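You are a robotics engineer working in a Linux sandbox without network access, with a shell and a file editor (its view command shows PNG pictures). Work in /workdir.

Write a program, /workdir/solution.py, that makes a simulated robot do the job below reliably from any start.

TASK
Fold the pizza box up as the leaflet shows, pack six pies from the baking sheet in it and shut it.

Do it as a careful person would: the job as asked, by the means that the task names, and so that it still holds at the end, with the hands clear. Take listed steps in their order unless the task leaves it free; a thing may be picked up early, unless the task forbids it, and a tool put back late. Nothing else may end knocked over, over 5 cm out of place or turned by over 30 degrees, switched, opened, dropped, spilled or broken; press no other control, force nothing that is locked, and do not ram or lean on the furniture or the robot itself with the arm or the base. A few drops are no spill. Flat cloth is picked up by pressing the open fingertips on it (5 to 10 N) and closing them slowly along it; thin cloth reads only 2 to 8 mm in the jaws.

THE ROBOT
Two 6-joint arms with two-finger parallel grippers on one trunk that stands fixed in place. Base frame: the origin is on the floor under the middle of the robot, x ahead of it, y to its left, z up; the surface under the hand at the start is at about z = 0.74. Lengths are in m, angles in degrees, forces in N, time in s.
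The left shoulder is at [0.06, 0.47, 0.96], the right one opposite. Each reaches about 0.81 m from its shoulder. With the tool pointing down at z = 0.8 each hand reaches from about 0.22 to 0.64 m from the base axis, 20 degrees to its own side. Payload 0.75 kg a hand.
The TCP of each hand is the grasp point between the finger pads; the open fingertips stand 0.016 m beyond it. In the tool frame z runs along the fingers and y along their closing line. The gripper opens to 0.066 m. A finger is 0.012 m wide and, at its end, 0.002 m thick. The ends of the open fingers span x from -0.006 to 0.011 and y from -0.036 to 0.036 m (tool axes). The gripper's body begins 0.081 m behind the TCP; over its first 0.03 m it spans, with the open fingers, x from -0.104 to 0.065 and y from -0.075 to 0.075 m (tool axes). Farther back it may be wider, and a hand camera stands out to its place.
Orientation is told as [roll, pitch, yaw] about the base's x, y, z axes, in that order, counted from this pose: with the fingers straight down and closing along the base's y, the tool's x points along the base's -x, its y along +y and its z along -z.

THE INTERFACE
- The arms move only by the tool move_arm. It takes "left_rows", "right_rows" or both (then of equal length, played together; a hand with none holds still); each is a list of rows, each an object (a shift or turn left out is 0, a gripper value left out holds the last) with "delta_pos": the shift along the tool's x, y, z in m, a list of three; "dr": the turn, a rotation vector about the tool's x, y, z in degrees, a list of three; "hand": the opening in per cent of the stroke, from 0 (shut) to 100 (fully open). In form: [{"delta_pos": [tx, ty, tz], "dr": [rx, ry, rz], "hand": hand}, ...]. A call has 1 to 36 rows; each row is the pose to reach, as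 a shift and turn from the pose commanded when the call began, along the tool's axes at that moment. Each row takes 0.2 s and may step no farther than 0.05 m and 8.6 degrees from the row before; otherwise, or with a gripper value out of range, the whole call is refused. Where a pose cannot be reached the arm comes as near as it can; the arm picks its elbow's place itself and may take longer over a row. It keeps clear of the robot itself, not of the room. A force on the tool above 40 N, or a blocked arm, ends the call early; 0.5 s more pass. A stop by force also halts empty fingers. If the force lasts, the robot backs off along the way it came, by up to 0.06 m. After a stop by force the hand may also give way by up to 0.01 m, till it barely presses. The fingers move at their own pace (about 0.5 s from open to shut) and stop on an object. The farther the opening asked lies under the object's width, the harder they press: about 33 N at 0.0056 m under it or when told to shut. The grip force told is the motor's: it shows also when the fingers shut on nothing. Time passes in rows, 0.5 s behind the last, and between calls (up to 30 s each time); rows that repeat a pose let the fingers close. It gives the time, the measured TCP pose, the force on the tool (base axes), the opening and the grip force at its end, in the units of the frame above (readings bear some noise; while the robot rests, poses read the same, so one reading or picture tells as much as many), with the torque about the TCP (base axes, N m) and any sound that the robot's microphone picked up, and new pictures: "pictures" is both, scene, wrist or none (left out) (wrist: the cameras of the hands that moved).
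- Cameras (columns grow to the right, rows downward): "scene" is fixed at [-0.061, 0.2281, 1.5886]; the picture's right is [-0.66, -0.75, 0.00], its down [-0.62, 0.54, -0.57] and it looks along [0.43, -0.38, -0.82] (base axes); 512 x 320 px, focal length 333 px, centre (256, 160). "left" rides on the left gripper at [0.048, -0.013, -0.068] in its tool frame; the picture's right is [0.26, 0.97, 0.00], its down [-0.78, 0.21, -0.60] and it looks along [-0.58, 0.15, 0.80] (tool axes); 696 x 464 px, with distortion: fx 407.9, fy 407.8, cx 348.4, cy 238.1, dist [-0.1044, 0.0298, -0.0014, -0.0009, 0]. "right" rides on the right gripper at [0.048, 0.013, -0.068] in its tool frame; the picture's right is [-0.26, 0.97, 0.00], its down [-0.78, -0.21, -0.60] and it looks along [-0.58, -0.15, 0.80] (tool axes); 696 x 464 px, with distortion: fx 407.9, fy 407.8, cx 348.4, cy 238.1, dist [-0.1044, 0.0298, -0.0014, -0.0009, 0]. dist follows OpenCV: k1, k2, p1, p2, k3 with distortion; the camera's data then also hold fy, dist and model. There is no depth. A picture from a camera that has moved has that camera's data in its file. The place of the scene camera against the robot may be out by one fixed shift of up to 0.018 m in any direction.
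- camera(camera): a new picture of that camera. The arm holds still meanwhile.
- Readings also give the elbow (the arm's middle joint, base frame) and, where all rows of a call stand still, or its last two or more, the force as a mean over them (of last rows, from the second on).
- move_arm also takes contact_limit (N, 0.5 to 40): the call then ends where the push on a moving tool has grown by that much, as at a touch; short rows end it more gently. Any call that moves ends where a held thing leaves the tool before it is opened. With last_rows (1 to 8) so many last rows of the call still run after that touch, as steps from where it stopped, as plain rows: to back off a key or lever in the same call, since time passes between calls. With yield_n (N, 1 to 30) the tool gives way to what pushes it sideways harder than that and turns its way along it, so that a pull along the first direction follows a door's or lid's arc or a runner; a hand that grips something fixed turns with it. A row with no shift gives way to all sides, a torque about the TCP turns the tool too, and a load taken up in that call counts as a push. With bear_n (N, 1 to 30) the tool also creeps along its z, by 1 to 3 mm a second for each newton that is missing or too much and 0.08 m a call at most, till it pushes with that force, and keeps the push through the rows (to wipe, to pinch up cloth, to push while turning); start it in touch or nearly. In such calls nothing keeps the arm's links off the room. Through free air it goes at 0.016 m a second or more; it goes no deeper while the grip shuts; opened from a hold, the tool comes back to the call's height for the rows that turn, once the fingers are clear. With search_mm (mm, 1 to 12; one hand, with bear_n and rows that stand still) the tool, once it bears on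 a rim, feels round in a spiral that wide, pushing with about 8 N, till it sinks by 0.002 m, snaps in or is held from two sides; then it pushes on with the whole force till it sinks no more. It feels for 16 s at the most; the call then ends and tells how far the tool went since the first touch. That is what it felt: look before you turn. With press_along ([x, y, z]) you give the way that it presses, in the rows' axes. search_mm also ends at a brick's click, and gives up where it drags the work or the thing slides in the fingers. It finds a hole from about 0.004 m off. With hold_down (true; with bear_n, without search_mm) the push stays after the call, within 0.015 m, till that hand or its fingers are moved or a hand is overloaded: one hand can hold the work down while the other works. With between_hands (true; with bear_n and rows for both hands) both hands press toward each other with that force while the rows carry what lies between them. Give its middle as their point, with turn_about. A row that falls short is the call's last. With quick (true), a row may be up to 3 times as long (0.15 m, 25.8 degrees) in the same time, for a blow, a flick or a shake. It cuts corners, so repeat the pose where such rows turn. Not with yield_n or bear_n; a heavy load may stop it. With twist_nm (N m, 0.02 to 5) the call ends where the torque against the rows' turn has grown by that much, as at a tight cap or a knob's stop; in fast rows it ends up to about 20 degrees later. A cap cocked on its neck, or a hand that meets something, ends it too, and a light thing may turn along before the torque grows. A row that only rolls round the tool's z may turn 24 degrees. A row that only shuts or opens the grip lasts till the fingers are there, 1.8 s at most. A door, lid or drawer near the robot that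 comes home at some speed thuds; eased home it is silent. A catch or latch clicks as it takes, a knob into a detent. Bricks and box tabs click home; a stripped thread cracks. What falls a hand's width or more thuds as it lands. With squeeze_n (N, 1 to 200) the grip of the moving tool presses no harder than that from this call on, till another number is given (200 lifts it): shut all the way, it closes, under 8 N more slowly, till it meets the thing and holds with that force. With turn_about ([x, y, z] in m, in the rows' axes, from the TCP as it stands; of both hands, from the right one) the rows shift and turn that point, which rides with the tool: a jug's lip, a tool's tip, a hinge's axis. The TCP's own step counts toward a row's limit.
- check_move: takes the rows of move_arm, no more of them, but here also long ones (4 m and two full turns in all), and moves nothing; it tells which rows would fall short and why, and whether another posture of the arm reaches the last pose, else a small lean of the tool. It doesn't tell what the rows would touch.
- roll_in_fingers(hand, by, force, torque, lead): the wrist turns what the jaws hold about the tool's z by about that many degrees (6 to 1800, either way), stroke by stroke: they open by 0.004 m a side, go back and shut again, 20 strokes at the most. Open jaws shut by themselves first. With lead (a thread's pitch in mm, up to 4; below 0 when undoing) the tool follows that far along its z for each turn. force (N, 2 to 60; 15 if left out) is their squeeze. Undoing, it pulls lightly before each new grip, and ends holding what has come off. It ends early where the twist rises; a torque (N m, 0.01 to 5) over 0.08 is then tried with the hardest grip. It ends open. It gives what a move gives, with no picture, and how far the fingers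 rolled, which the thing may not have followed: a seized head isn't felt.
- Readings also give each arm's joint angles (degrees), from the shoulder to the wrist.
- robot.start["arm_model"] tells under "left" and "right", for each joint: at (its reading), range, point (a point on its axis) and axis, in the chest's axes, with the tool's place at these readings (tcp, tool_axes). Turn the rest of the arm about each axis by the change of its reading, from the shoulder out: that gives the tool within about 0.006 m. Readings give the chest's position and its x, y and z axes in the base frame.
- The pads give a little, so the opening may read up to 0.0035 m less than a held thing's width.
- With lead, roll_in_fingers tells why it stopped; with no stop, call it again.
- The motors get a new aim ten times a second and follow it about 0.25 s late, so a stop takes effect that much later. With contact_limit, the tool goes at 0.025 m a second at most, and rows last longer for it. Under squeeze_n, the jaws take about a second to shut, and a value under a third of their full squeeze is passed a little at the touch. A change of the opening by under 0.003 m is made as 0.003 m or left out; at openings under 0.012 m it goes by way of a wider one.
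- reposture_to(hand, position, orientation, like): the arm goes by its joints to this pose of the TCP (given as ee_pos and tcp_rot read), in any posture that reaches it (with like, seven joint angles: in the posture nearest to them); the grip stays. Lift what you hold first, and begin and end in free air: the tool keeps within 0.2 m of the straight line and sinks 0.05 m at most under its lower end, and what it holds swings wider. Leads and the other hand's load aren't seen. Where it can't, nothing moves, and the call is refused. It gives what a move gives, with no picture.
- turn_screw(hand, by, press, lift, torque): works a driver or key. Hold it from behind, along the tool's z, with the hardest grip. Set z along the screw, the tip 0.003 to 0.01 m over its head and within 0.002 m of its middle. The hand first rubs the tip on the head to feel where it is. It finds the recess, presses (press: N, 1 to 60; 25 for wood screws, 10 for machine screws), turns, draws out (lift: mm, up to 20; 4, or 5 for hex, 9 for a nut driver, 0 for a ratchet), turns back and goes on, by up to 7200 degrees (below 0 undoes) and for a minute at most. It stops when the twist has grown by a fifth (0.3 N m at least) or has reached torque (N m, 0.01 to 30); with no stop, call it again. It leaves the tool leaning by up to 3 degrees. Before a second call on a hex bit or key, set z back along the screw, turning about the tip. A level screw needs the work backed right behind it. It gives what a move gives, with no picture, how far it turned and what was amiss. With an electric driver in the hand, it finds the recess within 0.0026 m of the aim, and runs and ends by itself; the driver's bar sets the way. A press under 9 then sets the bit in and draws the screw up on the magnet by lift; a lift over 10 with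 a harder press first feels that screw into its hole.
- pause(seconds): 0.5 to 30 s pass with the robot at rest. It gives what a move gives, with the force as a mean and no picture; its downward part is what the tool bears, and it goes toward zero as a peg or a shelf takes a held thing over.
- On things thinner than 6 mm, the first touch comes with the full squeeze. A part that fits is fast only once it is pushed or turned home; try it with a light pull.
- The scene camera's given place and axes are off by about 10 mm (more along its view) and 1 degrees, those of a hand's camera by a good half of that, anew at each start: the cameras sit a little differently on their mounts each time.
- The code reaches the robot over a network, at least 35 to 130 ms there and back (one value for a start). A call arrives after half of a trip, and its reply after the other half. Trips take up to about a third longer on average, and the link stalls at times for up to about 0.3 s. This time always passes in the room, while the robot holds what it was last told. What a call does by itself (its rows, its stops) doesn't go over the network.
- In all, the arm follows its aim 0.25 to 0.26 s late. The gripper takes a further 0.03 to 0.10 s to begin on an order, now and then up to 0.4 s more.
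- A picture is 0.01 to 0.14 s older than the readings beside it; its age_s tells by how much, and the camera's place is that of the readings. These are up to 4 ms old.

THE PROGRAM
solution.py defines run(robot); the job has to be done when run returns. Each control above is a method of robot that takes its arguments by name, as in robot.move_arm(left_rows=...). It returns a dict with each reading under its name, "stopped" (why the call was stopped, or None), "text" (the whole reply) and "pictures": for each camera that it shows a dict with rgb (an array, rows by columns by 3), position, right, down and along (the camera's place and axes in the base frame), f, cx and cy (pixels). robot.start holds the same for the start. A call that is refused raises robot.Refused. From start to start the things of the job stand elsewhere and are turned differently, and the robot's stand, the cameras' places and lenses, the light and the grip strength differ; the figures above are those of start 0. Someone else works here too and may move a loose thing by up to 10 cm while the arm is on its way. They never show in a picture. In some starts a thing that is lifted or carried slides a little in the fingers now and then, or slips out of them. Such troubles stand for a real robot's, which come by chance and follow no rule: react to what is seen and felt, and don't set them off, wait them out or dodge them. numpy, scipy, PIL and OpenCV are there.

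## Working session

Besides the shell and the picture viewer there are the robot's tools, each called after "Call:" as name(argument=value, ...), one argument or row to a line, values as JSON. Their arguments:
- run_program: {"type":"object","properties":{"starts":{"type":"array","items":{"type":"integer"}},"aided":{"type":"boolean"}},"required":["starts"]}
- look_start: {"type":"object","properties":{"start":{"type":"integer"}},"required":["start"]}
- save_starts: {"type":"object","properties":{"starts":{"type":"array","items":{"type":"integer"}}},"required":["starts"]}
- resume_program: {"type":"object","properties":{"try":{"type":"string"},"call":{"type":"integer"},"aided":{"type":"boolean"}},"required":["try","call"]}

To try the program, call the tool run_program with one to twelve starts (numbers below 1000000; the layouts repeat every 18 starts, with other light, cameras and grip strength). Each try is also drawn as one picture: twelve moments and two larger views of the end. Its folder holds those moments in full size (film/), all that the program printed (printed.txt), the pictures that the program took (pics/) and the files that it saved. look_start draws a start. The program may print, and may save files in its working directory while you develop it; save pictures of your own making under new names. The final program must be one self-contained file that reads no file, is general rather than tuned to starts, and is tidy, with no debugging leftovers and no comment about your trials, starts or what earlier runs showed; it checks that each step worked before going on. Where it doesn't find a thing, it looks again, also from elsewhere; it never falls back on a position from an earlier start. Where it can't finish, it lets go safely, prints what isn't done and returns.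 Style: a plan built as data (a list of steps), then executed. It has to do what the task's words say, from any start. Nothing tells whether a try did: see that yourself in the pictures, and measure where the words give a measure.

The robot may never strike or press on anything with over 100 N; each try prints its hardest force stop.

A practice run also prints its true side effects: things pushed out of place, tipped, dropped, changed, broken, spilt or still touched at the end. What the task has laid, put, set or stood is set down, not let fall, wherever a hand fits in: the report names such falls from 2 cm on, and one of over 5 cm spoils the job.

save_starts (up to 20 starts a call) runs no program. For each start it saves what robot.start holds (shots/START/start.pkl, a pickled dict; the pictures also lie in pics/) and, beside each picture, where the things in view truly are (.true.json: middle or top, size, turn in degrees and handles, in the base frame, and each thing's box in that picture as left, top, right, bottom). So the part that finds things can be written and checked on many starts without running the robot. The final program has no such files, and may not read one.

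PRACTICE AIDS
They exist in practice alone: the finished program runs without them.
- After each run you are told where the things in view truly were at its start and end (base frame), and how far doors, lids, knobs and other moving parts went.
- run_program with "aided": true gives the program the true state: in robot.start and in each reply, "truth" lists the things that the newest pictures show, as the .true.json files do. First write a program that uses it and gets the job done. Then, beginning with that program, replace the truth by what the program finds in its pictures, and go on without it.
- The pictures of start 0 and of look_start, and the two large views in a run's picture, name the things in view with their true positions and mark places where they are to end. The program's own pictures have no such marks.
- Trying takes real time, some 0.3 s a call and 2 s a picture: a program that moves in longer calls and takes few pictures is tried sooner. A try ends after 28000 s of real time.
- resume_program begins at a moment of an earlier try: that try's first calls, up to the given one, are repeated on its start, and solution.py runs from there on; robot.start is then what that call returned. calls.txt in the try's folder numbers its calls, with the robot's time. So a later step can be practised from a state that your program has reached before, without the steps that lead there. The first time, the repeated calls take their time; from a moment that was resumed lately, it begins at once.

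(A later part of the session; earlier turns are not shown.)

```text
truly, at the end (base frame, m): pizza box inside top [0.405, -0.225, 0.743], turned 178.0 degrees; pie middle [0.405, -0.205, 0.754], turned 61.0 degrees; pizza box right back ear middle [0.329, -0.325, 0.767], turned to 89.6 degrees (shut 90.0, open 0.0); baking sheet middle [0.475, 0.182, 0.744], turned 153.0 degrees; pizza box back wall middle [0.402, -0.33, 0.767], turned to 89.8 degrees (shut 90.0, open 0.0); pizza box lid middle [0.405, -0.229, 0.789], turned to 92.3 degrees (shut 90.0, open 0.0); pizza box right lid wing middle [0.307, -0.223, 0.768], turned to 87.9 degrees (shut 90.0, open 0.0); pizza box right side middle [0.303, -0.221, 0.767], turned to 89.5 degrees (shut 90.0, open 0.0); pizza box left side middle [0.506, -0.227, 0.767], turned to 91.5 degrees (shut 90.0, open 0.0); pizza box wall top middle [0.408, -0.12, 0.793], turned to 81.0 degrees (shut 90.0, open 0.0); pizza box lid flap middle [0.407, -0.133, 0.764], turned to 101.1 degrees (shut 90.0, open 0.0); pizza box inner wall middle [0.408, -0.124, 0.768], turned to 98.1 degrees (shut 90.0, open 0.0)
truly, parts that move: pizza box right front ear turns from 90 (shut) to 0 (open) degrees: -0 at the start, -27.3 to 135.3 on the way, 89.6 at the end; pizza box right side turns from 90 (shut) to 0 (open) degrees: 0 at the start, 0 to 146 on the way, 89.5 at the end; pizza box front wall turns from 90 (shut) to 0 (open) degrees: -0 at the start, -0.1 to 98.7 on the way, 89.5 at the end; pizza box wall top turns from 90 (shut) to 0 (open) degrees: -0 at the start, -0 to 122 on the way, 81 at the end; pizza box inner wall turns from 90 (shut) to 0 (open) degrees: 0 at the start, -1 to 108.5 on the way, 98.1 at the end; pizza box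 right back ear turns from 90 (shut) to 0 (open) degrees: 0 at the start, -27.2 to 137.2 on the way, 89.6 at the end; pizza box left front ear turns from 90 (shut) to 0 (open) degrees: -0 at the start, -29.3 to 130 on the way, 89.6 at the end; pizza box back wall turns from 90 (shut) to 0 (open) degrees: -0 at the start, -0.1 to 90.5 on the way, 89.8 at the end
The box is folded, packed and shut.

start 115: the program ran to its end; ended at 2564 s after 1215 calls; force stops 1, the hardest at 40 N; side effects: none; picture: runs/082_start115/film.png
truly, at the start (base frame, m): pizza box middle [0.467, -0.282, 0.741], turned 166.0 degrees; pie middle [0.421, 0.079, 0.755], turned -76.0 degrees; pizza box inside top [0.467, -0.283, 0.743], turned 166.0 degrees; pie middle [0.501, 0.1, 0.755], turned -39.0 degrees; pie middle [0.602, 0.04, 0.755], turned 109.0 degrees; pie middle [0.441, -0.001, 0.755], turned 35.0 degrees; pie middle [0.582, 0.12, 0.755], turned -2.0 degrees; pie middle [0.522, 0.019, 0.755], turned 72.0 degrees; pizza box right side middle [0.344, -0.251, 0.741], turned to 0.0 degrees (shut 90.0, open 0.0); pizza box right front ear middle [0.377, -0.122, 0.741], turned to -0.0 degrees (shut 90.0, open 0.0); baking sheet middle [0.512, 0.06, 0.744], turned -76.0 degrees; pizza box front wall middle [0.5, -0.153, 0.741], turned to -0.0 degrees (shut 90.0, open 0.0); pizza box right back ear middle [0.312, -0.378, 0.741], turned to 0.0 degrees (shut 90.0, open 0.0); pizza box wall top middle [0.507, -0.125, 0.741], turned to -0.0 degrees (shut 90.0, open 0.0); pizza box inner wall middle [0.514, -0.098, 0.741], turned to 0.0 degrees (shut 90.0, open 0.0); pizza box back wall middle [0.435, -0.41, 0.741], turned to -0.0 degrees (shut 90.0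, open 0.0)
truly, at the end (base frame, m): pizza box inside top [0.406, -0.225, 0.743], turned -178.0 degrees; pie middle [0.406, -0.206, 0.754], turned -83.0 degrees; pizza box back wall middle [0.409, -0.33, 0.767], turned to 90.4 degrees (shut 90.0, open 0.0); pizza box lid middle [0.406, -0.228, 0.789], turned to 91.6 degrees (shut 90.0, open 0.0); pizza box right side middle [0.304, -0.227, 0.767], turned to 89.4 degrees (shut 90.0, open 0.0); pizza box left side middle [0.507, -0.221, 0.767], turned to 91.5 degrees (shut 90.0, open 0.0); baking sheet middle [0.512, 0.06, 0.744], turned -76.0 degrees; pizza box wall top middle [0.403, -0.12, 0.793], turned to 82.3 degrees (shut 90.0, open 0.0); pizza box lid flap middle [0.403, -0.132, 0.765], turned to 100.0 degrees (shut 90.0, open 0.0); pizza box inner wall middle [0.403, -0.124, 0.768], turned to 96.8 degrees (shut 90.0, open 0.0)
truly, parts that move: pizza box right side turns from 90 (shut) to 0 (open) degrees: 0 at the start, 0 to 150.4 on the way, 89.4 at the end; pizza box right front ear turns from 90 (shut) to 0 (open) degrees: -0 at the start, -37.1 to 128.5 on the way, 89.6 at the end; pizza box front wall turns from 90 (shut) to 0 (open) degrees: -0 at the start, -0.9 to 94.6 on the way, 89.5 at the end; pizza box right back ear turns from 90 (shut) to 0 (open) degrees: 0 at the start, -37.6 to 138.9 on the way, 90.1 at the end; pizza box wall top turns from 90 (shut) to 0 (open) degrees: -0 at the start, -0 to 125.2 on the way, 82.3 at the end; pizza box inner wall turns from 90 (shut) to 0 (open) degrees: 0 at the start, -1.3 to 109.5 on the way, 96.8 at the end; pizza box back wall turns from 90 (shut) to 0 (open) degrees: -0 at the start, -0.3 to 90.5 on the way, 90.4 at the end; pizza box right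 lid wing turns from 90 (shut) to 0 (open) degrees: 0 at the start, 0 to 103.1 on the way, 87.9 at the end
The box is folded, packed and shut.

start 116: the program ran to its end; ended at 2449 s after 1192 calls; force stops 5, the hardest at 42 N; side effects: none; picture: runs/082_start116/film.png
truly, at the start (base frame, m): pizza box middle [0.43, -0.295, 0.741], turned 166.0 degrees; pie middle [0.347, 0.051, 0.755], turned 63.0 degrees; pizza box inside top [0.43, -0.296, 0.743], turned 166.0 degrees; pie middle [0.264, 0.044, 0.755], turned 26.0 degrees; pie middle [0.257, 0.127, 0.755], turned -85.0 degrees; pie middle [0.423, 0.141, 0.755], turned -11.0 degrees; pie middle [0.34, 0.134, 0.755], turned -48.0 degrees; pie middle [0.429, 0.058, 0.755], turned 100.0 degrees; baking sheet middle [0.343, 0.092, 0.744], turned -85.0 degrees; pizza box right front ear middle [0.34, -0.135, 0.741], turned to -0.0 degrees (shut 90.0, open 0.0); pizza box front wall middle [0.463, -0.166, 0.741], turned to -0.0 degrees (shut 90.0, open 0.0); pizza box right side middle [0.307, -0.263, 0.741], turned to 0.0 degrees (shut 90.0, open 0.0); pizza box wall top middle [0.47, -0.138, 0.741], turned to -0.0 degrees (shut 90.0, open 0.0); pizza box inner wall middle [0.477, -0.111, 0.741], turned to 0.0 degrees (shut 90.0, open 0.0); pizza box left front ear middle [0.586, -0.197, 0.741], turned to -0.0 degrees (shut 90.0, open 0.0); pizza box right back ear middle [0.275, -0.391, 0.741], turned to 0.0 degrees (shut 90.0, open 0.0)
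truly, at the end (base frame, m): pizza box inside top [0.405, -0.236, 0.743], turned 179.0 degrees; pie middle [0.408, -0.219, 0.754], turned -100.0 degrees; pizza box back wall middle [0.403, -0.341, 0.767], turned to 90.4 degrees (shut 90.0, open 0.0); baking sheet middle [0.343, 0.092, 0.744], turned -85.0 degrees; pizza box lid middle [0.405, -0.239, 0.789], turned to 91.6 degrees (shut 90.0, open 0.0); pizza box right side middle [0.303, -0.232, 0.767], turned to 89.4 degrees (shut 90.0, open 0.0); pizza box left side middle [0.506, -0.237, 0.767], turned to 91.4 degrees (shut 90.0, open 0.0); pizza box wall top middle [0.407, -0.131, 0.793], turned to 81.1 degrees (shut 90.0, open 0.0); pizza box lid flap middle [0.407, -0.143, 0.764], turned to 100.4 degrees (shut 90.0, open 0.0); pizza box inner wall middle [0.407, -0.135, 0.768], turned to 98.0 degrees (shut 90.0, open 0.0); pizza box front wall middle [0.407, -0.128, 0.767], turned to 89.5 degrees (shut 90.0, open 0.0)
truly, parts that move: pizza box right front ear turns from 90 (shut) to 0 (open) degrees: -0 at the start, -25.9 to 127.1 on the way, 89.6 at the end; pizza box front wall turns from 90 (shut) to 0 (open) degrees: -0 at the start, -0.1 to 95.6 on the way, 89.5 at the end; pizza box right side turns from 90 (shut) to 0 (open) degrees: 0 at the start, 0 to 145.5 on the way, 89.4 at the end; pizza box wall top turns from 90 (shut) to 0 (open) degrees: -0 at the start, -0 to 126.2 on the way, 81.1 at the end; pizza box inner wall turns from 90 (shut) to 0 (open) degrees: 0 at the start, -1 to 109.6 on the way, 98 at the end; pizza box left front ear turns from 90 (shut) to 0 (open) degrees: -0 at the start, -52.6 to 123.6 on the way, 89.6 at the end; pizza box right back ear turns from 90 (shut)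 to 0 (open) degrees: 0 at the start, -25.9 to 142.4 on the way, 90.4 at the end; pizza box back wall turns from 90 (shut) to 0 (open) degrees: -0 at the start, -0.2 to 90.5 on the way, 90.4 at the end
The box is folded, packed and shut.

start 117: the program ran to its end; ended at 2418 s after 1166 calls; force stops 3, the hardest at 48 N; side effects: none; picture: runs/082_start117/film.png
truly, at the start (base frame, m): pizza box middle [0.303, -0.294, 0.741], turned -169.0 degrees; pie middle [0.3, 0.109, 0.755], turned -171.0 degrees; pizza box inside top [0.303, -0.295, 0.743], turned -169.0 degrees; pie middle [0.265, 0.184, 0.755], turned -60.0 degrees; pie middle [0.34, 0.22, 0.755], turned -97.0 degrees; pie middle [0.375, 0.145, 0.755], turned 152.0 degrees; pie middle [0.415, 0.255, 0.755], turned -134.0 degrees; pie middle [0.451, 0.18, 0.755], turned 115.0 degrees; baking sheet middle [0.358, 0.182, 0.744], turned 115.0 degrees; pizza box inner wall middle [0.267, -0.107, 0.741], turned to 0.0 degrees (shut 90.0, open 0.0); pizza box wall top middle [0.273, -0.135, 0.741], turned to -0.0 degrees (shut 90.0, open 0.0); pizza box front wall middle [0.278, -0.164, 0.741], turned to -0.0 degrees (shut 90.0, open 0.0); pizza box left front ear middle [0.403, -0.14, 0.741], turned to -0.0 degrees (shut 90.0, open 0.0); pizza box right side middle [0.178, -0.317, 0.741], turned to 0.0 degrees (shut 90.0, open 0.0); pizza box left side middle [0.428, -0.27, 0.741], turned to 0.0 degrees (shut 90.0, open 0.0)
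truly, at the end (base frame, m): pizza box inside top [0.399, -0.234, 0.743], turned 180.0 degrees; pie middle [0.404, -0.214, 0.754], turned 153.0 degrees; baking sheet middle [0.358, 0.182, 0.744], turned 115.0 degrees; pizza box back wall middle [0.399, -0.339, 0.767], turned to 88.7 degrees (shut 90.0, open 0.0); pizza box lid middle [0.399, -0.238, 0.789], turned to 93.4 degrees (shut 90.0, open 0.0); pizza box right side middle [0.297, -0.232, 0.767], turned to 89.5 degrees (shut 90.0, open 0.0); pizza box left side middle [0.5, -0.232, 0.767], turned to 91.5 degrees (shut 90.0, open 0.0); pizza box wall top middle [0.399, -0.129, 0.793], turned to 83.7 degrees (shut 90.0, open 0.0); pizza box lid flap middle [0.399, -0.143, 0.765], turned to 103.2 degrees (shut 90.0, open 0.0); pizza box inner wall middle [0.399, -0.132, 0.768], turned to 95.4 degrees (shut 90.0, open 0.0); pizza box front wall middle [0.399, -0.125, 0.767], turned to 89.5 degrees (shut 90.0, open 0.0)
truly, parts that move: pizza box inner wall turns from 90 (shut) to 0 (open) degrees: 0 at the start, -1.2 to 109.6 on the way, 95.4 at the end; pizza box wall top turns from 90 (shut) to 0 (open) degrees: -0 at the start, -0 to 128.9 on the way, 83.7 at the end; pizza box front wall turns from 90 (shut) to 0 (open) degrees: -0 at the start, -0.1 to 98.1 on the way, 89.5 at the end; pizza box left front ear turns from 90 (shut) to 0 (open) degrees: -0 at the start, -54.3 to 129.2 on the way, 89.6 at the end; pizza box right side turns from 90 (shut) to 0 (open) degrees: 0 at the start, 0 to 151.8 on the way, 89.5 at the end; pizza box left side turns from 90 (shut) to 0 (open) degrees: 0 at the start, 0 to 153.4 on the way, 91.5 at the end; pizza box back wall turns from 90 (shut) to 0 (open) degrees: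 -0 at the start, -2.9 to 90.6 on the way, 88.7 at the end; pizza box left back ear turns from 90 (shut) to 0 (open) degrees: 0 at the start, -54.3 to 150.8 on the way, 89.6 at the end
The box is folded, packed and shut.

start 118: the program ran to its end; ended at 2385 s after 1163 calls; force stops 3, the hardest at 44 N; side effects: none; picture: runs/082_start118/film.png
truly, at the start (base frame, m): pizza box middle [0.314, -0.386, 0.741], turned 177.0 degrees; pie middle [0.453, 0.122, 0.755], turned -16.0 degrees; pizza box inside top [0.314, -0.388, 0.743], turned 177.0 degrees; pie middle [0.371, 0.038, 0.755], turned 58.0 degrees; pie middle [0.287, 0.121, 0.755], turned -90.0 degrees; pie middle [0.454, 0.039, 0.755], turned 95.0 degrees; pie middle [0.37, 0.121, 0.755], turned -53.0 degrees; pie middle [0.288, 0.038, 0.755], turned 21.0 degrees; baking sheet middle [0.371, 0.08, 0.744], turned -90.0 degrees; pizza box front wall middle [0.32, -0.254, 0.741], turned to -0.0 degrees (shut 90.0, open 0.0); pizza box wall top middle [0.322, -0.225, 0.741], turned to -0.0 degrees (shut 90.0, open 0.0); pizza box left front ear middle [0.447, -0.26, 0.741], turned to -0.0 degrees (shut 90.0, open 0.0); pizza box inner wall middle [0.323, -0.197, 0.741], turned to 0.0 degrees (shut 90.0, open 0.0); pizza box left side middle [0.441, -0.393, 0.741], turned to 0.0 degrees (shut 90.0, open 0.0); pizza box back wall middle [0.307, -0.518, 0.741], turned to -0.0 degrees (shut 90.0, open 0.0); pizza box left back ear middle [0.434, -0.524, 0.741], turned to 0.0 degrees (shut 90.0, open 0.0)
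truly, at the end (base frame, m): pizza box inside top [0.392, -0.232, 0.743], turned 179.0 degrees; pie middle [0.393, -0.209, 0.754], turned -99.0 degrees; pizza box back wall middle [0.39, -0.338, 0.767], turned to 89.2 degrees (shut 90.0, open 0.0); baking sheet middle [0.371, 0.08, 0.744], turned -90.0 degrees; pizza box lid middle [0.392, -0.236, 0.789], turned to 92.9 degrees (shut 90.0, open 0.0); pizza box right side middle [0.291, -0.228, 0.767], turned to 89.5 degrees (shut 90.0, open 0.0); pizza box left side middle [0.493, -0.233, 0.767], turned to 91.5 degrees (shut 90.0, open 0.0); pizza box wall top middle [0.395, -0.127, 0.793], turned to 82.2 degrees (shut 90.0, open 0.0); pizza box lid flap middle [0.395, -0.14, 0.764], turned to 100.7 degrees (shut 90.0, open 0.0); pizza box inner wall middle [0.395, -0.131, 0.768], turned to 96.9 degrees (shut 90.0, open 0.0)
truly, parts that move: pizza box front wall turns from 90 (shut) to 0 (open) degrees: -0 at the start, -0.1 to 94 on the way, 89.5 at the end; pizza box wall top turns from 90 (shut) to 0 (open) degrees: -0 at the start, -0 to 128.9 on the way, 82.2 at the end; pizza box left front ear turns from 90 (shut) to 0 (open) degrees: -0 at the start, -32.6 to 111.8 on the way, 89.6 at the end; pizza box inner wall turns from 90 (shut) to 0 (open) degrees: 0 at the start, -1 to 109.9 on the way, 96.9 at the end; pizza box left side turns from 90 (shut) to 0 (open) degrees: 0 at the start, 0 to 147.8 on the way, 91.5 at the end; pizza box back wall turns from 90 (shut) to 0 (open) degrees: -0 at the start, -0.1 to 90.5 on the way, 89.2 at the end; pizza box left back ear turns from 90 (shut) to 0 (open) degrees: 0 at the start, -32.5 to 153 on the way, 90.7 at the end; pizza box right front ear turns from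 90 (shut) to 0 (open) degrees: -0 at the start, -21.2 to 132.4 on the way, 89.6 at the end
The box is folded, packed and shut.

start 119: the program ran to its end; ended at 2203 s after 1086 calls; force stops 1, the hardest at 42 N; side effects: none; picture: runs/082_start119/film.png
truly, at the start (base frame, m): pizza box middle [0.385, -0.356, 0.741], turned 153.0 degrees; pie middle [0.459, 0.07, 0.755], turned -113.0 degrees; pizza box inside top [0.384, -0.357, 0.743], turned 153.0 degrees; pie middle [0.541, 0.083, 0.755], turned -150.0 degrees; pie middle [0.377, 0.057, 0.755], turned -76.0 degrees; pie middle [0.39, -0.025, 0.755], turned 173.0 degrees; pie middle [0.472, -0.012, 0.755], turned 136.0 degrees; pie middle [0.554, 0.001, 0.755], turned 99.0 degrees; pizza box front wall middle [0.445, -0.238, 0.741], turned to -0.0 degrees (shut 90.0, open 0.0); pizza box right front ear middle [0.331, -0.18, 0.741], turned to 0.0 degrees (shut 90.0, open 0.0); pizza box wall top middle [0.458, -0.212, 0.741], turned to -0.0 degrees (shut 90.0, open 0.0); pizza box inner wall middle [0.47, -0.187, 0.741], turned to 0.0 degrees (shut 90.0, open 0.0); pizza box right side middle [0.271, -0.298, 0.741], turned to 0.0 degrees (shut 90.0, open 0.0); pizza box left front ear middle [0.558, -0.295, 0.741], turned to -0.0 degrees (shut 90.0, open 0.0); pizza box left side middle [0.498, -0.413, 0.741], turned to 0.0 degrees (shut 90.0, open 0.0); pizza box back wall middle [0.325, -0.474, 0.741], turned to -0.0 degrees (shut 90.0, open 0.0)
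truly, at the end (base frame, m): pizza box inside top [0.404, -0.237, 0.743], turned 179.0 degrees; pie middle [0.407, -0.214, 0.754], turned 147.0 degrees; pizza box right back ear middle [0.329, -0.337, 0.767], turned to 90.0 degrees (shut 90.0, open 0.0); pizza box back wall middle [0.402, -0.341, 0.767], turned to 90.4 degrees (shut 90.0, open 0.0); pizza box lid middle [0.404, -0.239, 0.789], turned to 91.6 degrees (shut 90.0, open 0.0); pizza box right lid wing middle [0.306, -0.235, 0.768], turned to 88.0 degrees (shut 90.0, open 0.0); pizza box right side middle [0.303, -0.233, 0.767], turned to 90.0 degrees (shut 90.0, open 0.0); baking sheet middle [0.466, 0.029, 0.744], turned 99.0 degrees; pizza box left side middle [0.505, -0.237, 0.767], turned to 91.5 degrees (shut 90.0, open 0.0); pizza box wall top middle [0.406, -0.131, 0.793], turned to 81.3 degrees (shut 90.0, open 0.0); pizza box lid flap middle [0.406, -0.143, 0.765], turned to 100.1 degrees (shut 90.0, open 0.0); pizza box inner wall middle [0.406, -0.135, 0.768], turned to 97.8 degrees (shut 90.0, open 0.0); pizza box front wall middle [0.406, -0.128, 0.767], turned to 89.5 degrees (shut 90.0, open 0.0)
truly, parts that move: pizza box front wall turns from 90 (shut) to 0 (open) degrees: -0 at the start, -0.1 to 96.7 on the way, 89.5 at the end; pizza box right front ear turns from 90 (shut) to 0 (open) degrees: 0 at the start, -50.6 to 131.7 on the way, 89.6 at the end; pizza box wall top turns from 90 (shut) to 0 (open) degrees: -0 at the start, -0 to 119.7 on the way, 81.3 at the end; pizza box inner wall turns from 90 (shut) to 0 (open) degrees: 0 at the start, -3.7 to 108.7 on the way, 97.8 at the end; pizza box right side turns from 90 (shut) to 0 (open) degrees: 0 at the start, 0 to 152.4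 on the way, 90 at the end; pizza box left front ear turns from 90 (shut) to 0 (open) degrees: -0 at the start, -27.9 to 123.8 on the way, 89.6 at the end; pizza box left side turns from 90 (shut) to 0 (open) degrees: 0 at the start, 0 to 146.8 on the way, 91.5 at the end; pizza box back wall turns from 90 (shut) to 0 (open) degrees: -0 at the start, -0.2 to 90.5 on the way, 90.4 at the end
The box is folded, packed and shut.
```

```bash
cd /workdir; ls runs/082_start112 runs/082_start112/pics | head -150 | tr '\n' ' '; head -5 runs/082_start112/calls.txt | cut -c1-300; cat src/z_dev.py
```

```text
runs/082_start112: calls.txt film film.png pics printed.txt solution.py  runs/082_start112/pics: 000_left.json 000_left.png 000_right.json 000_right.png 000_scene.json 000_scene.png 003_right.json 003_right.png 006_right.json 006_right.png 008_right.json 008_right.png 011_right.json 011_right.png 013_right.json 013_right.png 016_right.json 016_right.png 018_right.json 018_right.png 022_left.json 022_left.png 024_left.json 024_left.png 027_left.json 027_left.png 029_left.json 029_left.png 032_left.json 032_left.png 035_left.json 035_left.png 039_right.json 039_right.png 051_right.json 051_right.png 054_right.json 054_right.png 057_right.json 057_right.png 060_right.json 060_right.png 072_right.json 072_right.png 075_right.json 075_right.png 1004_right.json 1004_right.png 1008_left.json 1008_left.png 1028_right.json 1028_right.png 1041_right.json 1041_right.png 1045_left.json 1045_left.png 1059_right.json 1059_right.png 1077_right.json 1077_right.png 1082_left.json 1082_left.png 1096_right.json 1096_right.png 1109_right.json 1109_right.png 110_right.json 110_right.png 1113_left.json 1113_left.png 1131_right.json 1131_right.png 1143_right.json 1143_right.png 1145_right.json 1145_right.png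 1177_right.json 1177_right.png 1186_right.json 1186_right.png 1195_right.json 1195_right.png 1197_right.json 1197_right.png 1199_right.json 1199_right.png 1202_right.json 1202_right.png 1211_right.json 1211_right.png 1223_right.json 1223_right.png 1225_right.json 1225_right.png 1227_right.json 1227_right.png 1236_right.json 1236_right.png 1245_right.json 1245_right.png 1254_right.json 1254_right.png 137_right.json 137_right.png 155_right.json 155_right.png 181_right.json 181_right.png 184_right.json 184_right.png 192_right.json 192_right.png 195_right.json 195_right.png 223_right.json 223_right.png 252_right.json 252_right.png 278_right.json 278_right.png 301_right.json 301_right.png 303_right.json 303_right.png 320_right.json 320_right.png 323_right.json 323_right.png 340_right.json 340_right.png 342_right.json 342_right.png 360_right.json 360_right.png 363_right.json 363_right.png 365_right.json 365_right.png 367_right.json 367_right.png 369_right.json 1 1.5 s reposture_to
2 3.5 s reposture_to
3 4.3 s move_arm
4 7.1 s reposture_to
5 7.9 s move_arm


# ---- development only
import pickle, time
np.set_printoptions(suppress=True,linewidth=200,precision=1)
NAMES={'left side':'far side','right side':'near side','left front ear':'far front ear','right front ear':'near front ear','left back ear':'far back ear','right back ear':'near back ear','front wall':'front','wall top':'top','inner wall':'lip','back wall':'back','lid':'lid','lid flap':'flap','left lid wing':'far wing','right lid wing':'near wing'}
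def truth(r):
    o={}
    for t in r.get('truth',[]):
        if t['name']=='pizza box': o.update(x=t['centre'][0]*1000,y=t['centre'][1]*1000,z=t['centre'][2]*1000-1.5,yaw=t['yaw']%360-180,tilt=t['tilt'])
        elif 'now' in t: o[NAMES[t['name'][10:]]]=t['now']
    return o
SHOTS=[]
_shoot=Arm.shoot
def _logged(s,*a):
    shot=_shoot(s,*a)
    pickle.dump(dict(reply=s.reply,side=s.side,offsets=s.offsets,mount=s.mount,white=s.white,box=dict(JOB[0].box) if JOB and JOB[0].box else None),open('shot%03d.pkl'%len(SHOTS),'wb'));SHOTS.append(0)
    return shot
Arm.shoot=_logged
import builtins
def print(*a,**k):
    with open('out.txt','a') as o: builtins.print(*a,file=o,**k)
JOB=[];VERBOSE=0;QUIET=0;WATCH=[]
def report(job,view,box,share,hinges):
    t=truth(view.arm.reply)
    d=np.array([box[k]-t[k] for k in('x','y','z','yaw')]) if 'x' in t else ''
    if not QUIET or share<.5: print(f" look{len(SHOTS)-1} sh{share:.2f} ov{view.overlap(box):.2f} at {box['x']:.0f},{box['y']:.0f},{box['yaw']:.0f} err{d}",*[f"{k}={box[k]:.0f}/{t.get(k)}" for k in hinges])
def show(job,name,tag,A=None):
    A=A or job.right;t=truth(A.reply);b=dict(job.box,**{k:t[k] for k in('x','y','yaw') if k in t})
    keep=job.box;job.box=b;C=job.crease(name);job.box=keep
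    T=inv(C)@A.pose;a,o=sorted((carry(inv(C),A.finger(s)) for s in(1,-1)),key=lambda p:p[0])
    print(f"   {tag} in {a[0]:.0f},{a[2]:.1f} out {o[0]:.0f},{o[2]:.1f} l{np.degrees(np.arctan2(T[0,2],-T[2,2])):.0f} F{A.force[0]:.0f},{A.force[1]:.0f},{A.force[2]:.0f} w{A.width:.0f} g{A.grip:.0f} d{b['x']-keep['x']:.0f},{b['y']-keep['y']:.0f},{t.get('yaw',0)-keep['yaw']:.0f} {'t%.0f '%t['tilt'] if t.get('tilt') else ''}a{t.get(name)}",*[f"{k}={t.get(k)}" for k in WATCH],(A.reply['stopped'] or '')[30:60])
class Counted:
    def __init__(s,robot,n): s.robot,s.n,s.start,s.Refused=robot,n,robot.start,robot.Refused
    def __getattr__(s,k):
        def f(**a):
            s.n+=1;r=getattr(s.robot,k)(**a)
            known=('t:','left_','right_','chest','stops so far','left joints allow','right joints allow')
            notes=[l for l in r['text'].split('\n') if l and not l.startswith(known)]
            with open('log.pkl','ab') as o: pickle.dump(dict(n=s.n,call=k,args=a,notes=notes,reply={k:v for k,v in r.items() if k not in('pictures',)},cmd={A.side:A.command for A in (JOB[0].left,JOB[0].right)} if JOB else None),o)
            if notes and VERBOSE and notes!=['taken']: print('   #',s.n,' | '.join(notes)[:VERBOSE])
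            return r
        return f
def play(robot,plan,state=None):
    d=pickle.load(open(state,'rb')) if state else {'n':0}
    if state:
        robot.start.setdefault('arm_model',d['start']['arm_model']);robot.start['pictures']=d['start']['pictures']
    R=Counted(robot,d['n']);job=Job(R);JOB.append(job)
    if state:
        job.__dict__.update(d['job'])
        for A in (job.left,job.right): A.__dict__.update(d[A.side])
    for step,*args in plan:
        print('==',step if isinstance(step,str) else step.__name__,*args,'@',R.n,time.strftime('%H:%M'))
        f=(lambda *a:job.do(step,*a)) if isinstance(step,str) else lambda *a:step(job,*a)
        try: f(*args)
        except (Trouble,robot.Refused) as e: print('TROUBLE',e);builtins.print('TROUBLE',e,R.n);break
        pickle.dump(dict(n=R.n,start=d.get('start',robot.start),job={k:v for k,v in job.__dict__.items() if k not in('robot','left','right')},
            **{A.side:{k:v for k,v in A.__dict__.items() if k!='robot'} for A in(job.left,job.right)}),open(f'state{R.n}.pkl','wb'))
    print('== end @',R.n)
def watch(job,*a): WATCH[:]=a

def known(job,*names):
    """take the box from the truth"""
    job.right.shoot(job.right.width);t=truth(job.right.reply)
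    job.box.update({k:t[k] for k in ('yaw',)+names if k in t},x=t['x']+1.5,y=t['y']+3)
    print('   known',{k:round(v) for k,v in t.items()})
def lidshow(job,tag,A=None):
    A=A or job.right;t=truth(job.robot.camera(camera='scene'));t.update(truth(A.reply))
    print('  ',tag,'tip',carry(inv(job.level()),A.pose[:3,3]).round(),'F',A.force.round(),f'w{A.width:.0f}',*[f'{k}={t[k]:.0f}' for k in('x','y','yaw','tilt','back','lid','flap','far wing','near wing') if k in t],(A.reply['stopped'] or '')[30:60])
def pieshow(job,A,pies):
    T=np.array([t['centre'] for t in A.reply.get('truth',[]) if t['name']=='pie']).reshape(-1,3)*1000
    if isinstance(pies,str):
        p=A.pose[:3,3];d=(T[norm(T-p,axis=1).argmin()]-p).round(1) if len(T) else ''
        print('   ',pies,A.side,p.round(),f'w{A.width:.1f} g{A.grip:.1f}',d,(A.reply['stopped'] or '')[30:60])
    else: print('    pies',*[(str((p-T[norm(T[:,:2]-p,axis=1).argmin(),:2]).round()) if len(T) else str(p.round())) for p in pies])
```

View /workdir/runs/082_start112/film.png

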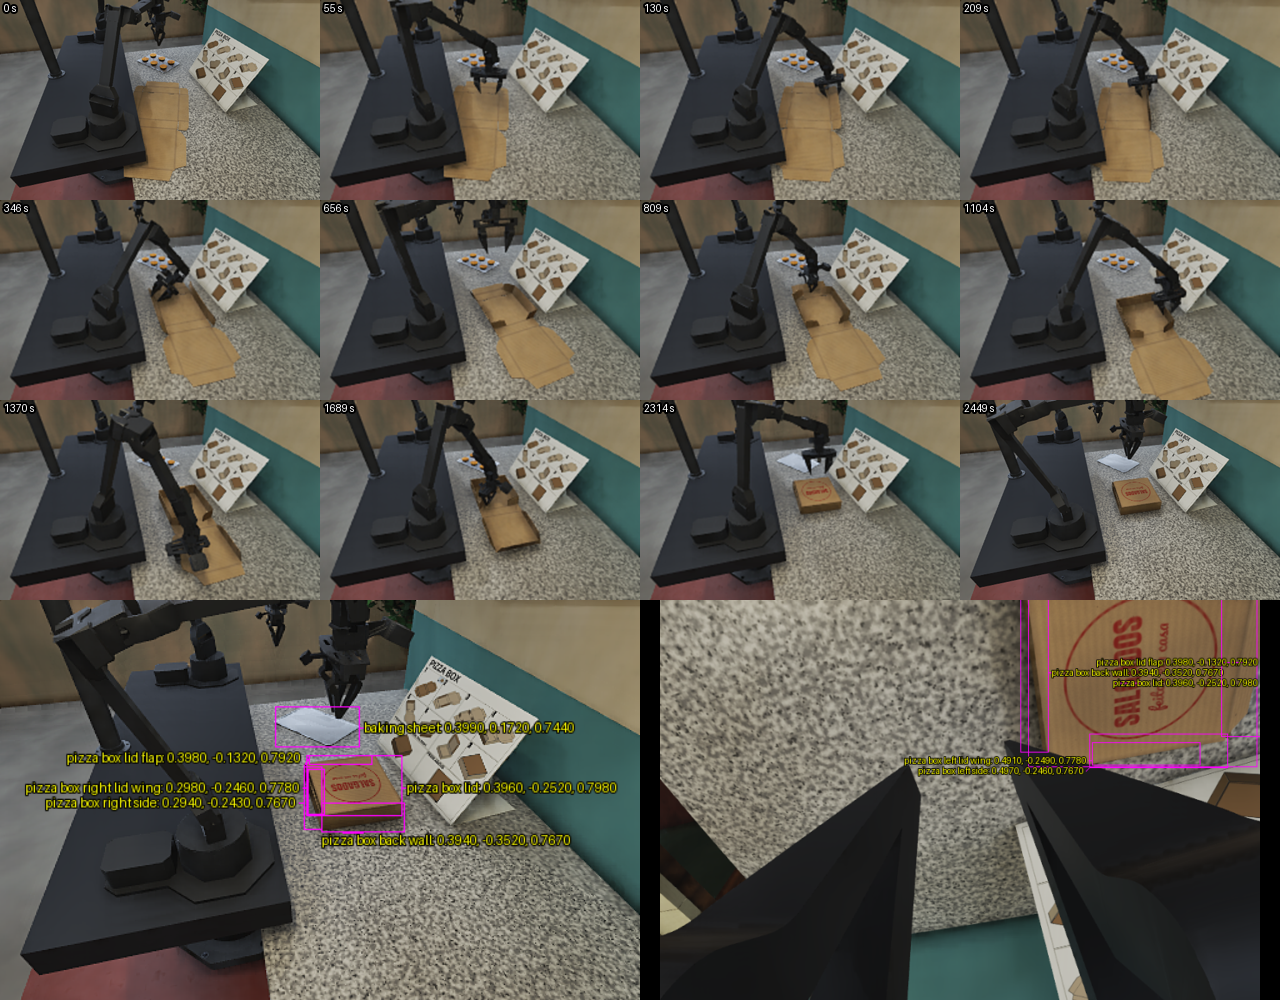

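View /workdir/runs/082_start113/film.png

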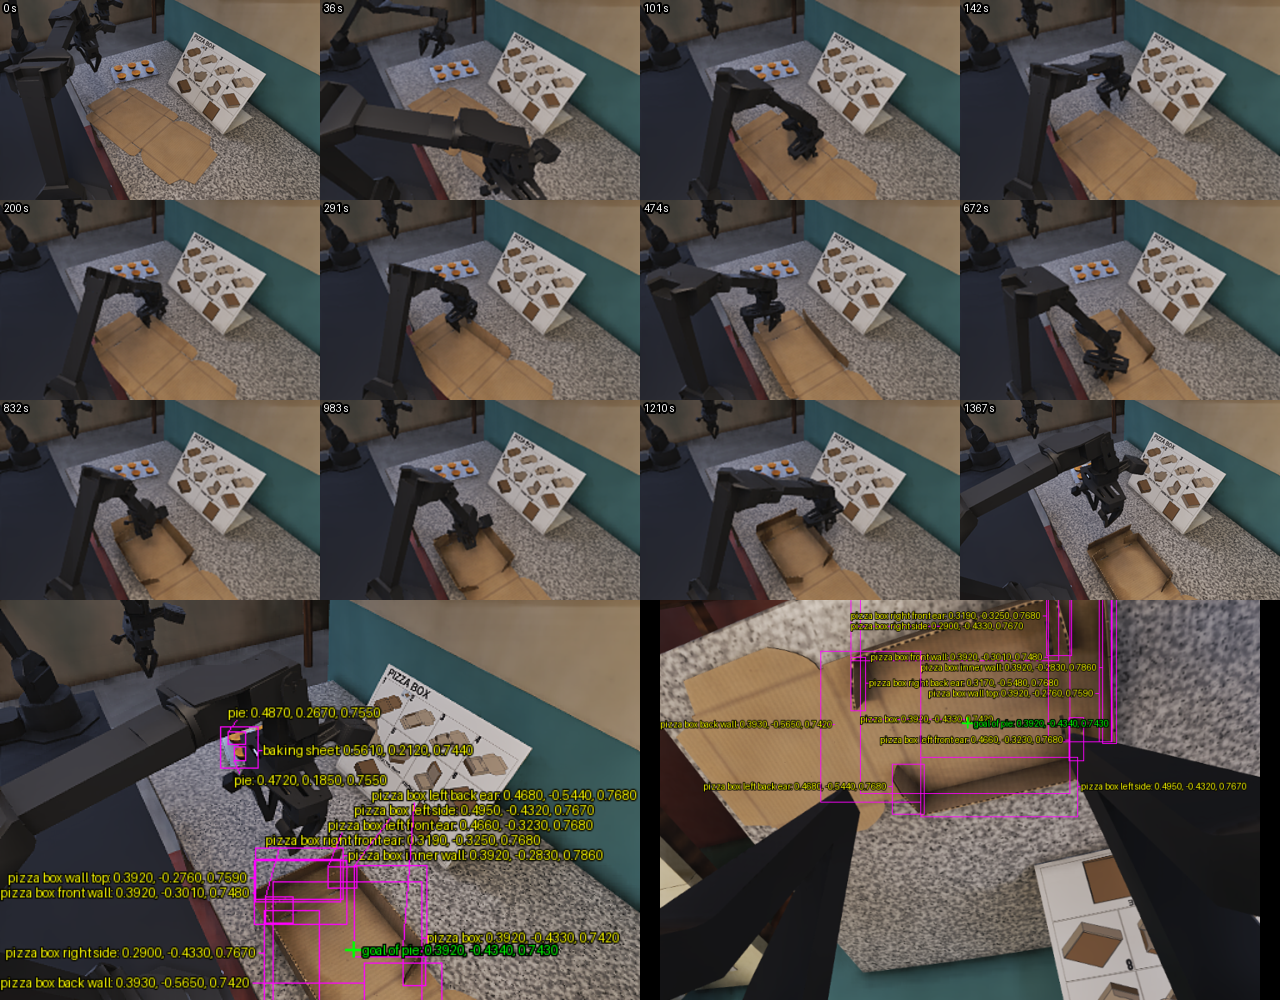

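```bash
cd /workdir; ls runs/082_start112/pics/*right.png | sed 's/.*\///;s/_right.png//' | sort -n | tr '\n' ' '; echo; ls runs/082_start113/pics/*right.png | sed 's/.*\///;s/_right.png//' | sort -n | tr '\n' ' '; echo; cat runs/082_start112/pics/1143_right.json | head -c 900; echo; ls dev; cat dev/ovr.py
```

```text
000 003 006 008 011 013 016 018 039 051 054 057 060 072 075 110 137 155 181 184 192 195 223 252 278 301 303 320 323 340 342 360 363 365 367 369 387 389 398 400 427 454 480 496 498 526 554 567 588 597 599 628 653 671 673 681 683 713 739 765 767 775 783 785 812 833 835 838 840 842 859 861 879 881 889 891 922 924 945 961 968 989 1004 1028 1041 1059 1077 1096 1109 1131 1143 1145 1177 1186 1195 1197 1199 1202 1211 1223 1225 1227 1236 1245 1254 
000 003 006 008 011 013 016 018 039 051 054 056 059 071 074 103 132 163 193 215 236 238 247 249 276 304 325 347 350 352 360 362 380 382 399 401 418 420 437 439 442 469 471 473 475 501 527 543 545 547 555 557 584 610 622 648 650 652 661 663 688 714 726 
{"position": [0.2892, -0.1991, 1.042], "right": [0.2478, 0.9679, -0.0433], "down": [0.8882, -0.209, 0.4093], "along": [0.3871, -0.1399, -0.9114], "f": 407.9, "cx": 348.4, "cy": 238.1, "fy": 407.8, "dist": [-0.1044, 0.0298, -0.0014, -0.0009, 0], "model": "radial", "age_s": 0.047}
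L0.pkl
ang.py
base0.py
base1.py
base2.py
boxposes.npy
cal0.pkl
cal2.pkl
cal7.pkl
design.py
dip.pkl
dip.py
ed.py
fake.py
fing.py
fing2.py
flat.py
geo.py
haz.pkl
haz.py
hy.py
hy2.py
kin.py
lag.py
lay.py
lib.py
log.py
lookerr.py
outl.py
ovb.py
ovr.py
pies.pkl
pr.py
pries.py
reg.py
sh.py
st.py
sweep.py
t1.py
t10.py
t11.py
t12.py
t13.py
t14.py
t15.py
t2.py
t3.py
t4.py
t5.py
t6.py
t7.py
t8.py
t9.py
top.py
tr.py
tr2.py
var.py
vis0.py
vt.py
wingc.py
import re,glob,sys,numpy as np
name=sys.argv[1]
for f in sorted(sum([glob.glob(f'/workdir/runs/{r}_start*/out.txt') for r in sys.argv[2:]],[])):
    t=open(f).read();m=re.search(r'== raise_flap '+name+r'.*?\n(.*?)\n==',t,re.S)
    if not m: continue
    out=[];last=None;pre=None
    for l in m[1].split('\n'):
        o=re.match(r'   over in (\S+),(\S+) out (\S+),(\S+) .* w(\d+) .* a(\S+)',l)
        if o: last=(np.degrees(np.arctan2(float(o[4])-1.5,float(o[3]))),o[6],o[1],o[5])
        k=re.search(name+r'=(\d+)/(\S+)',l)
        if k and last: out.append(f'[{pre} in{last[2]} w{last[3]} max{last[1][:3]} est{.6*last[0]:.0f} saw{k[1]} true{k[2][:5]}]');last=None
        if k: pre=k[2][:2]
    print(f.split('/')[-2][1:].replace('_start','/'),*out)
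```

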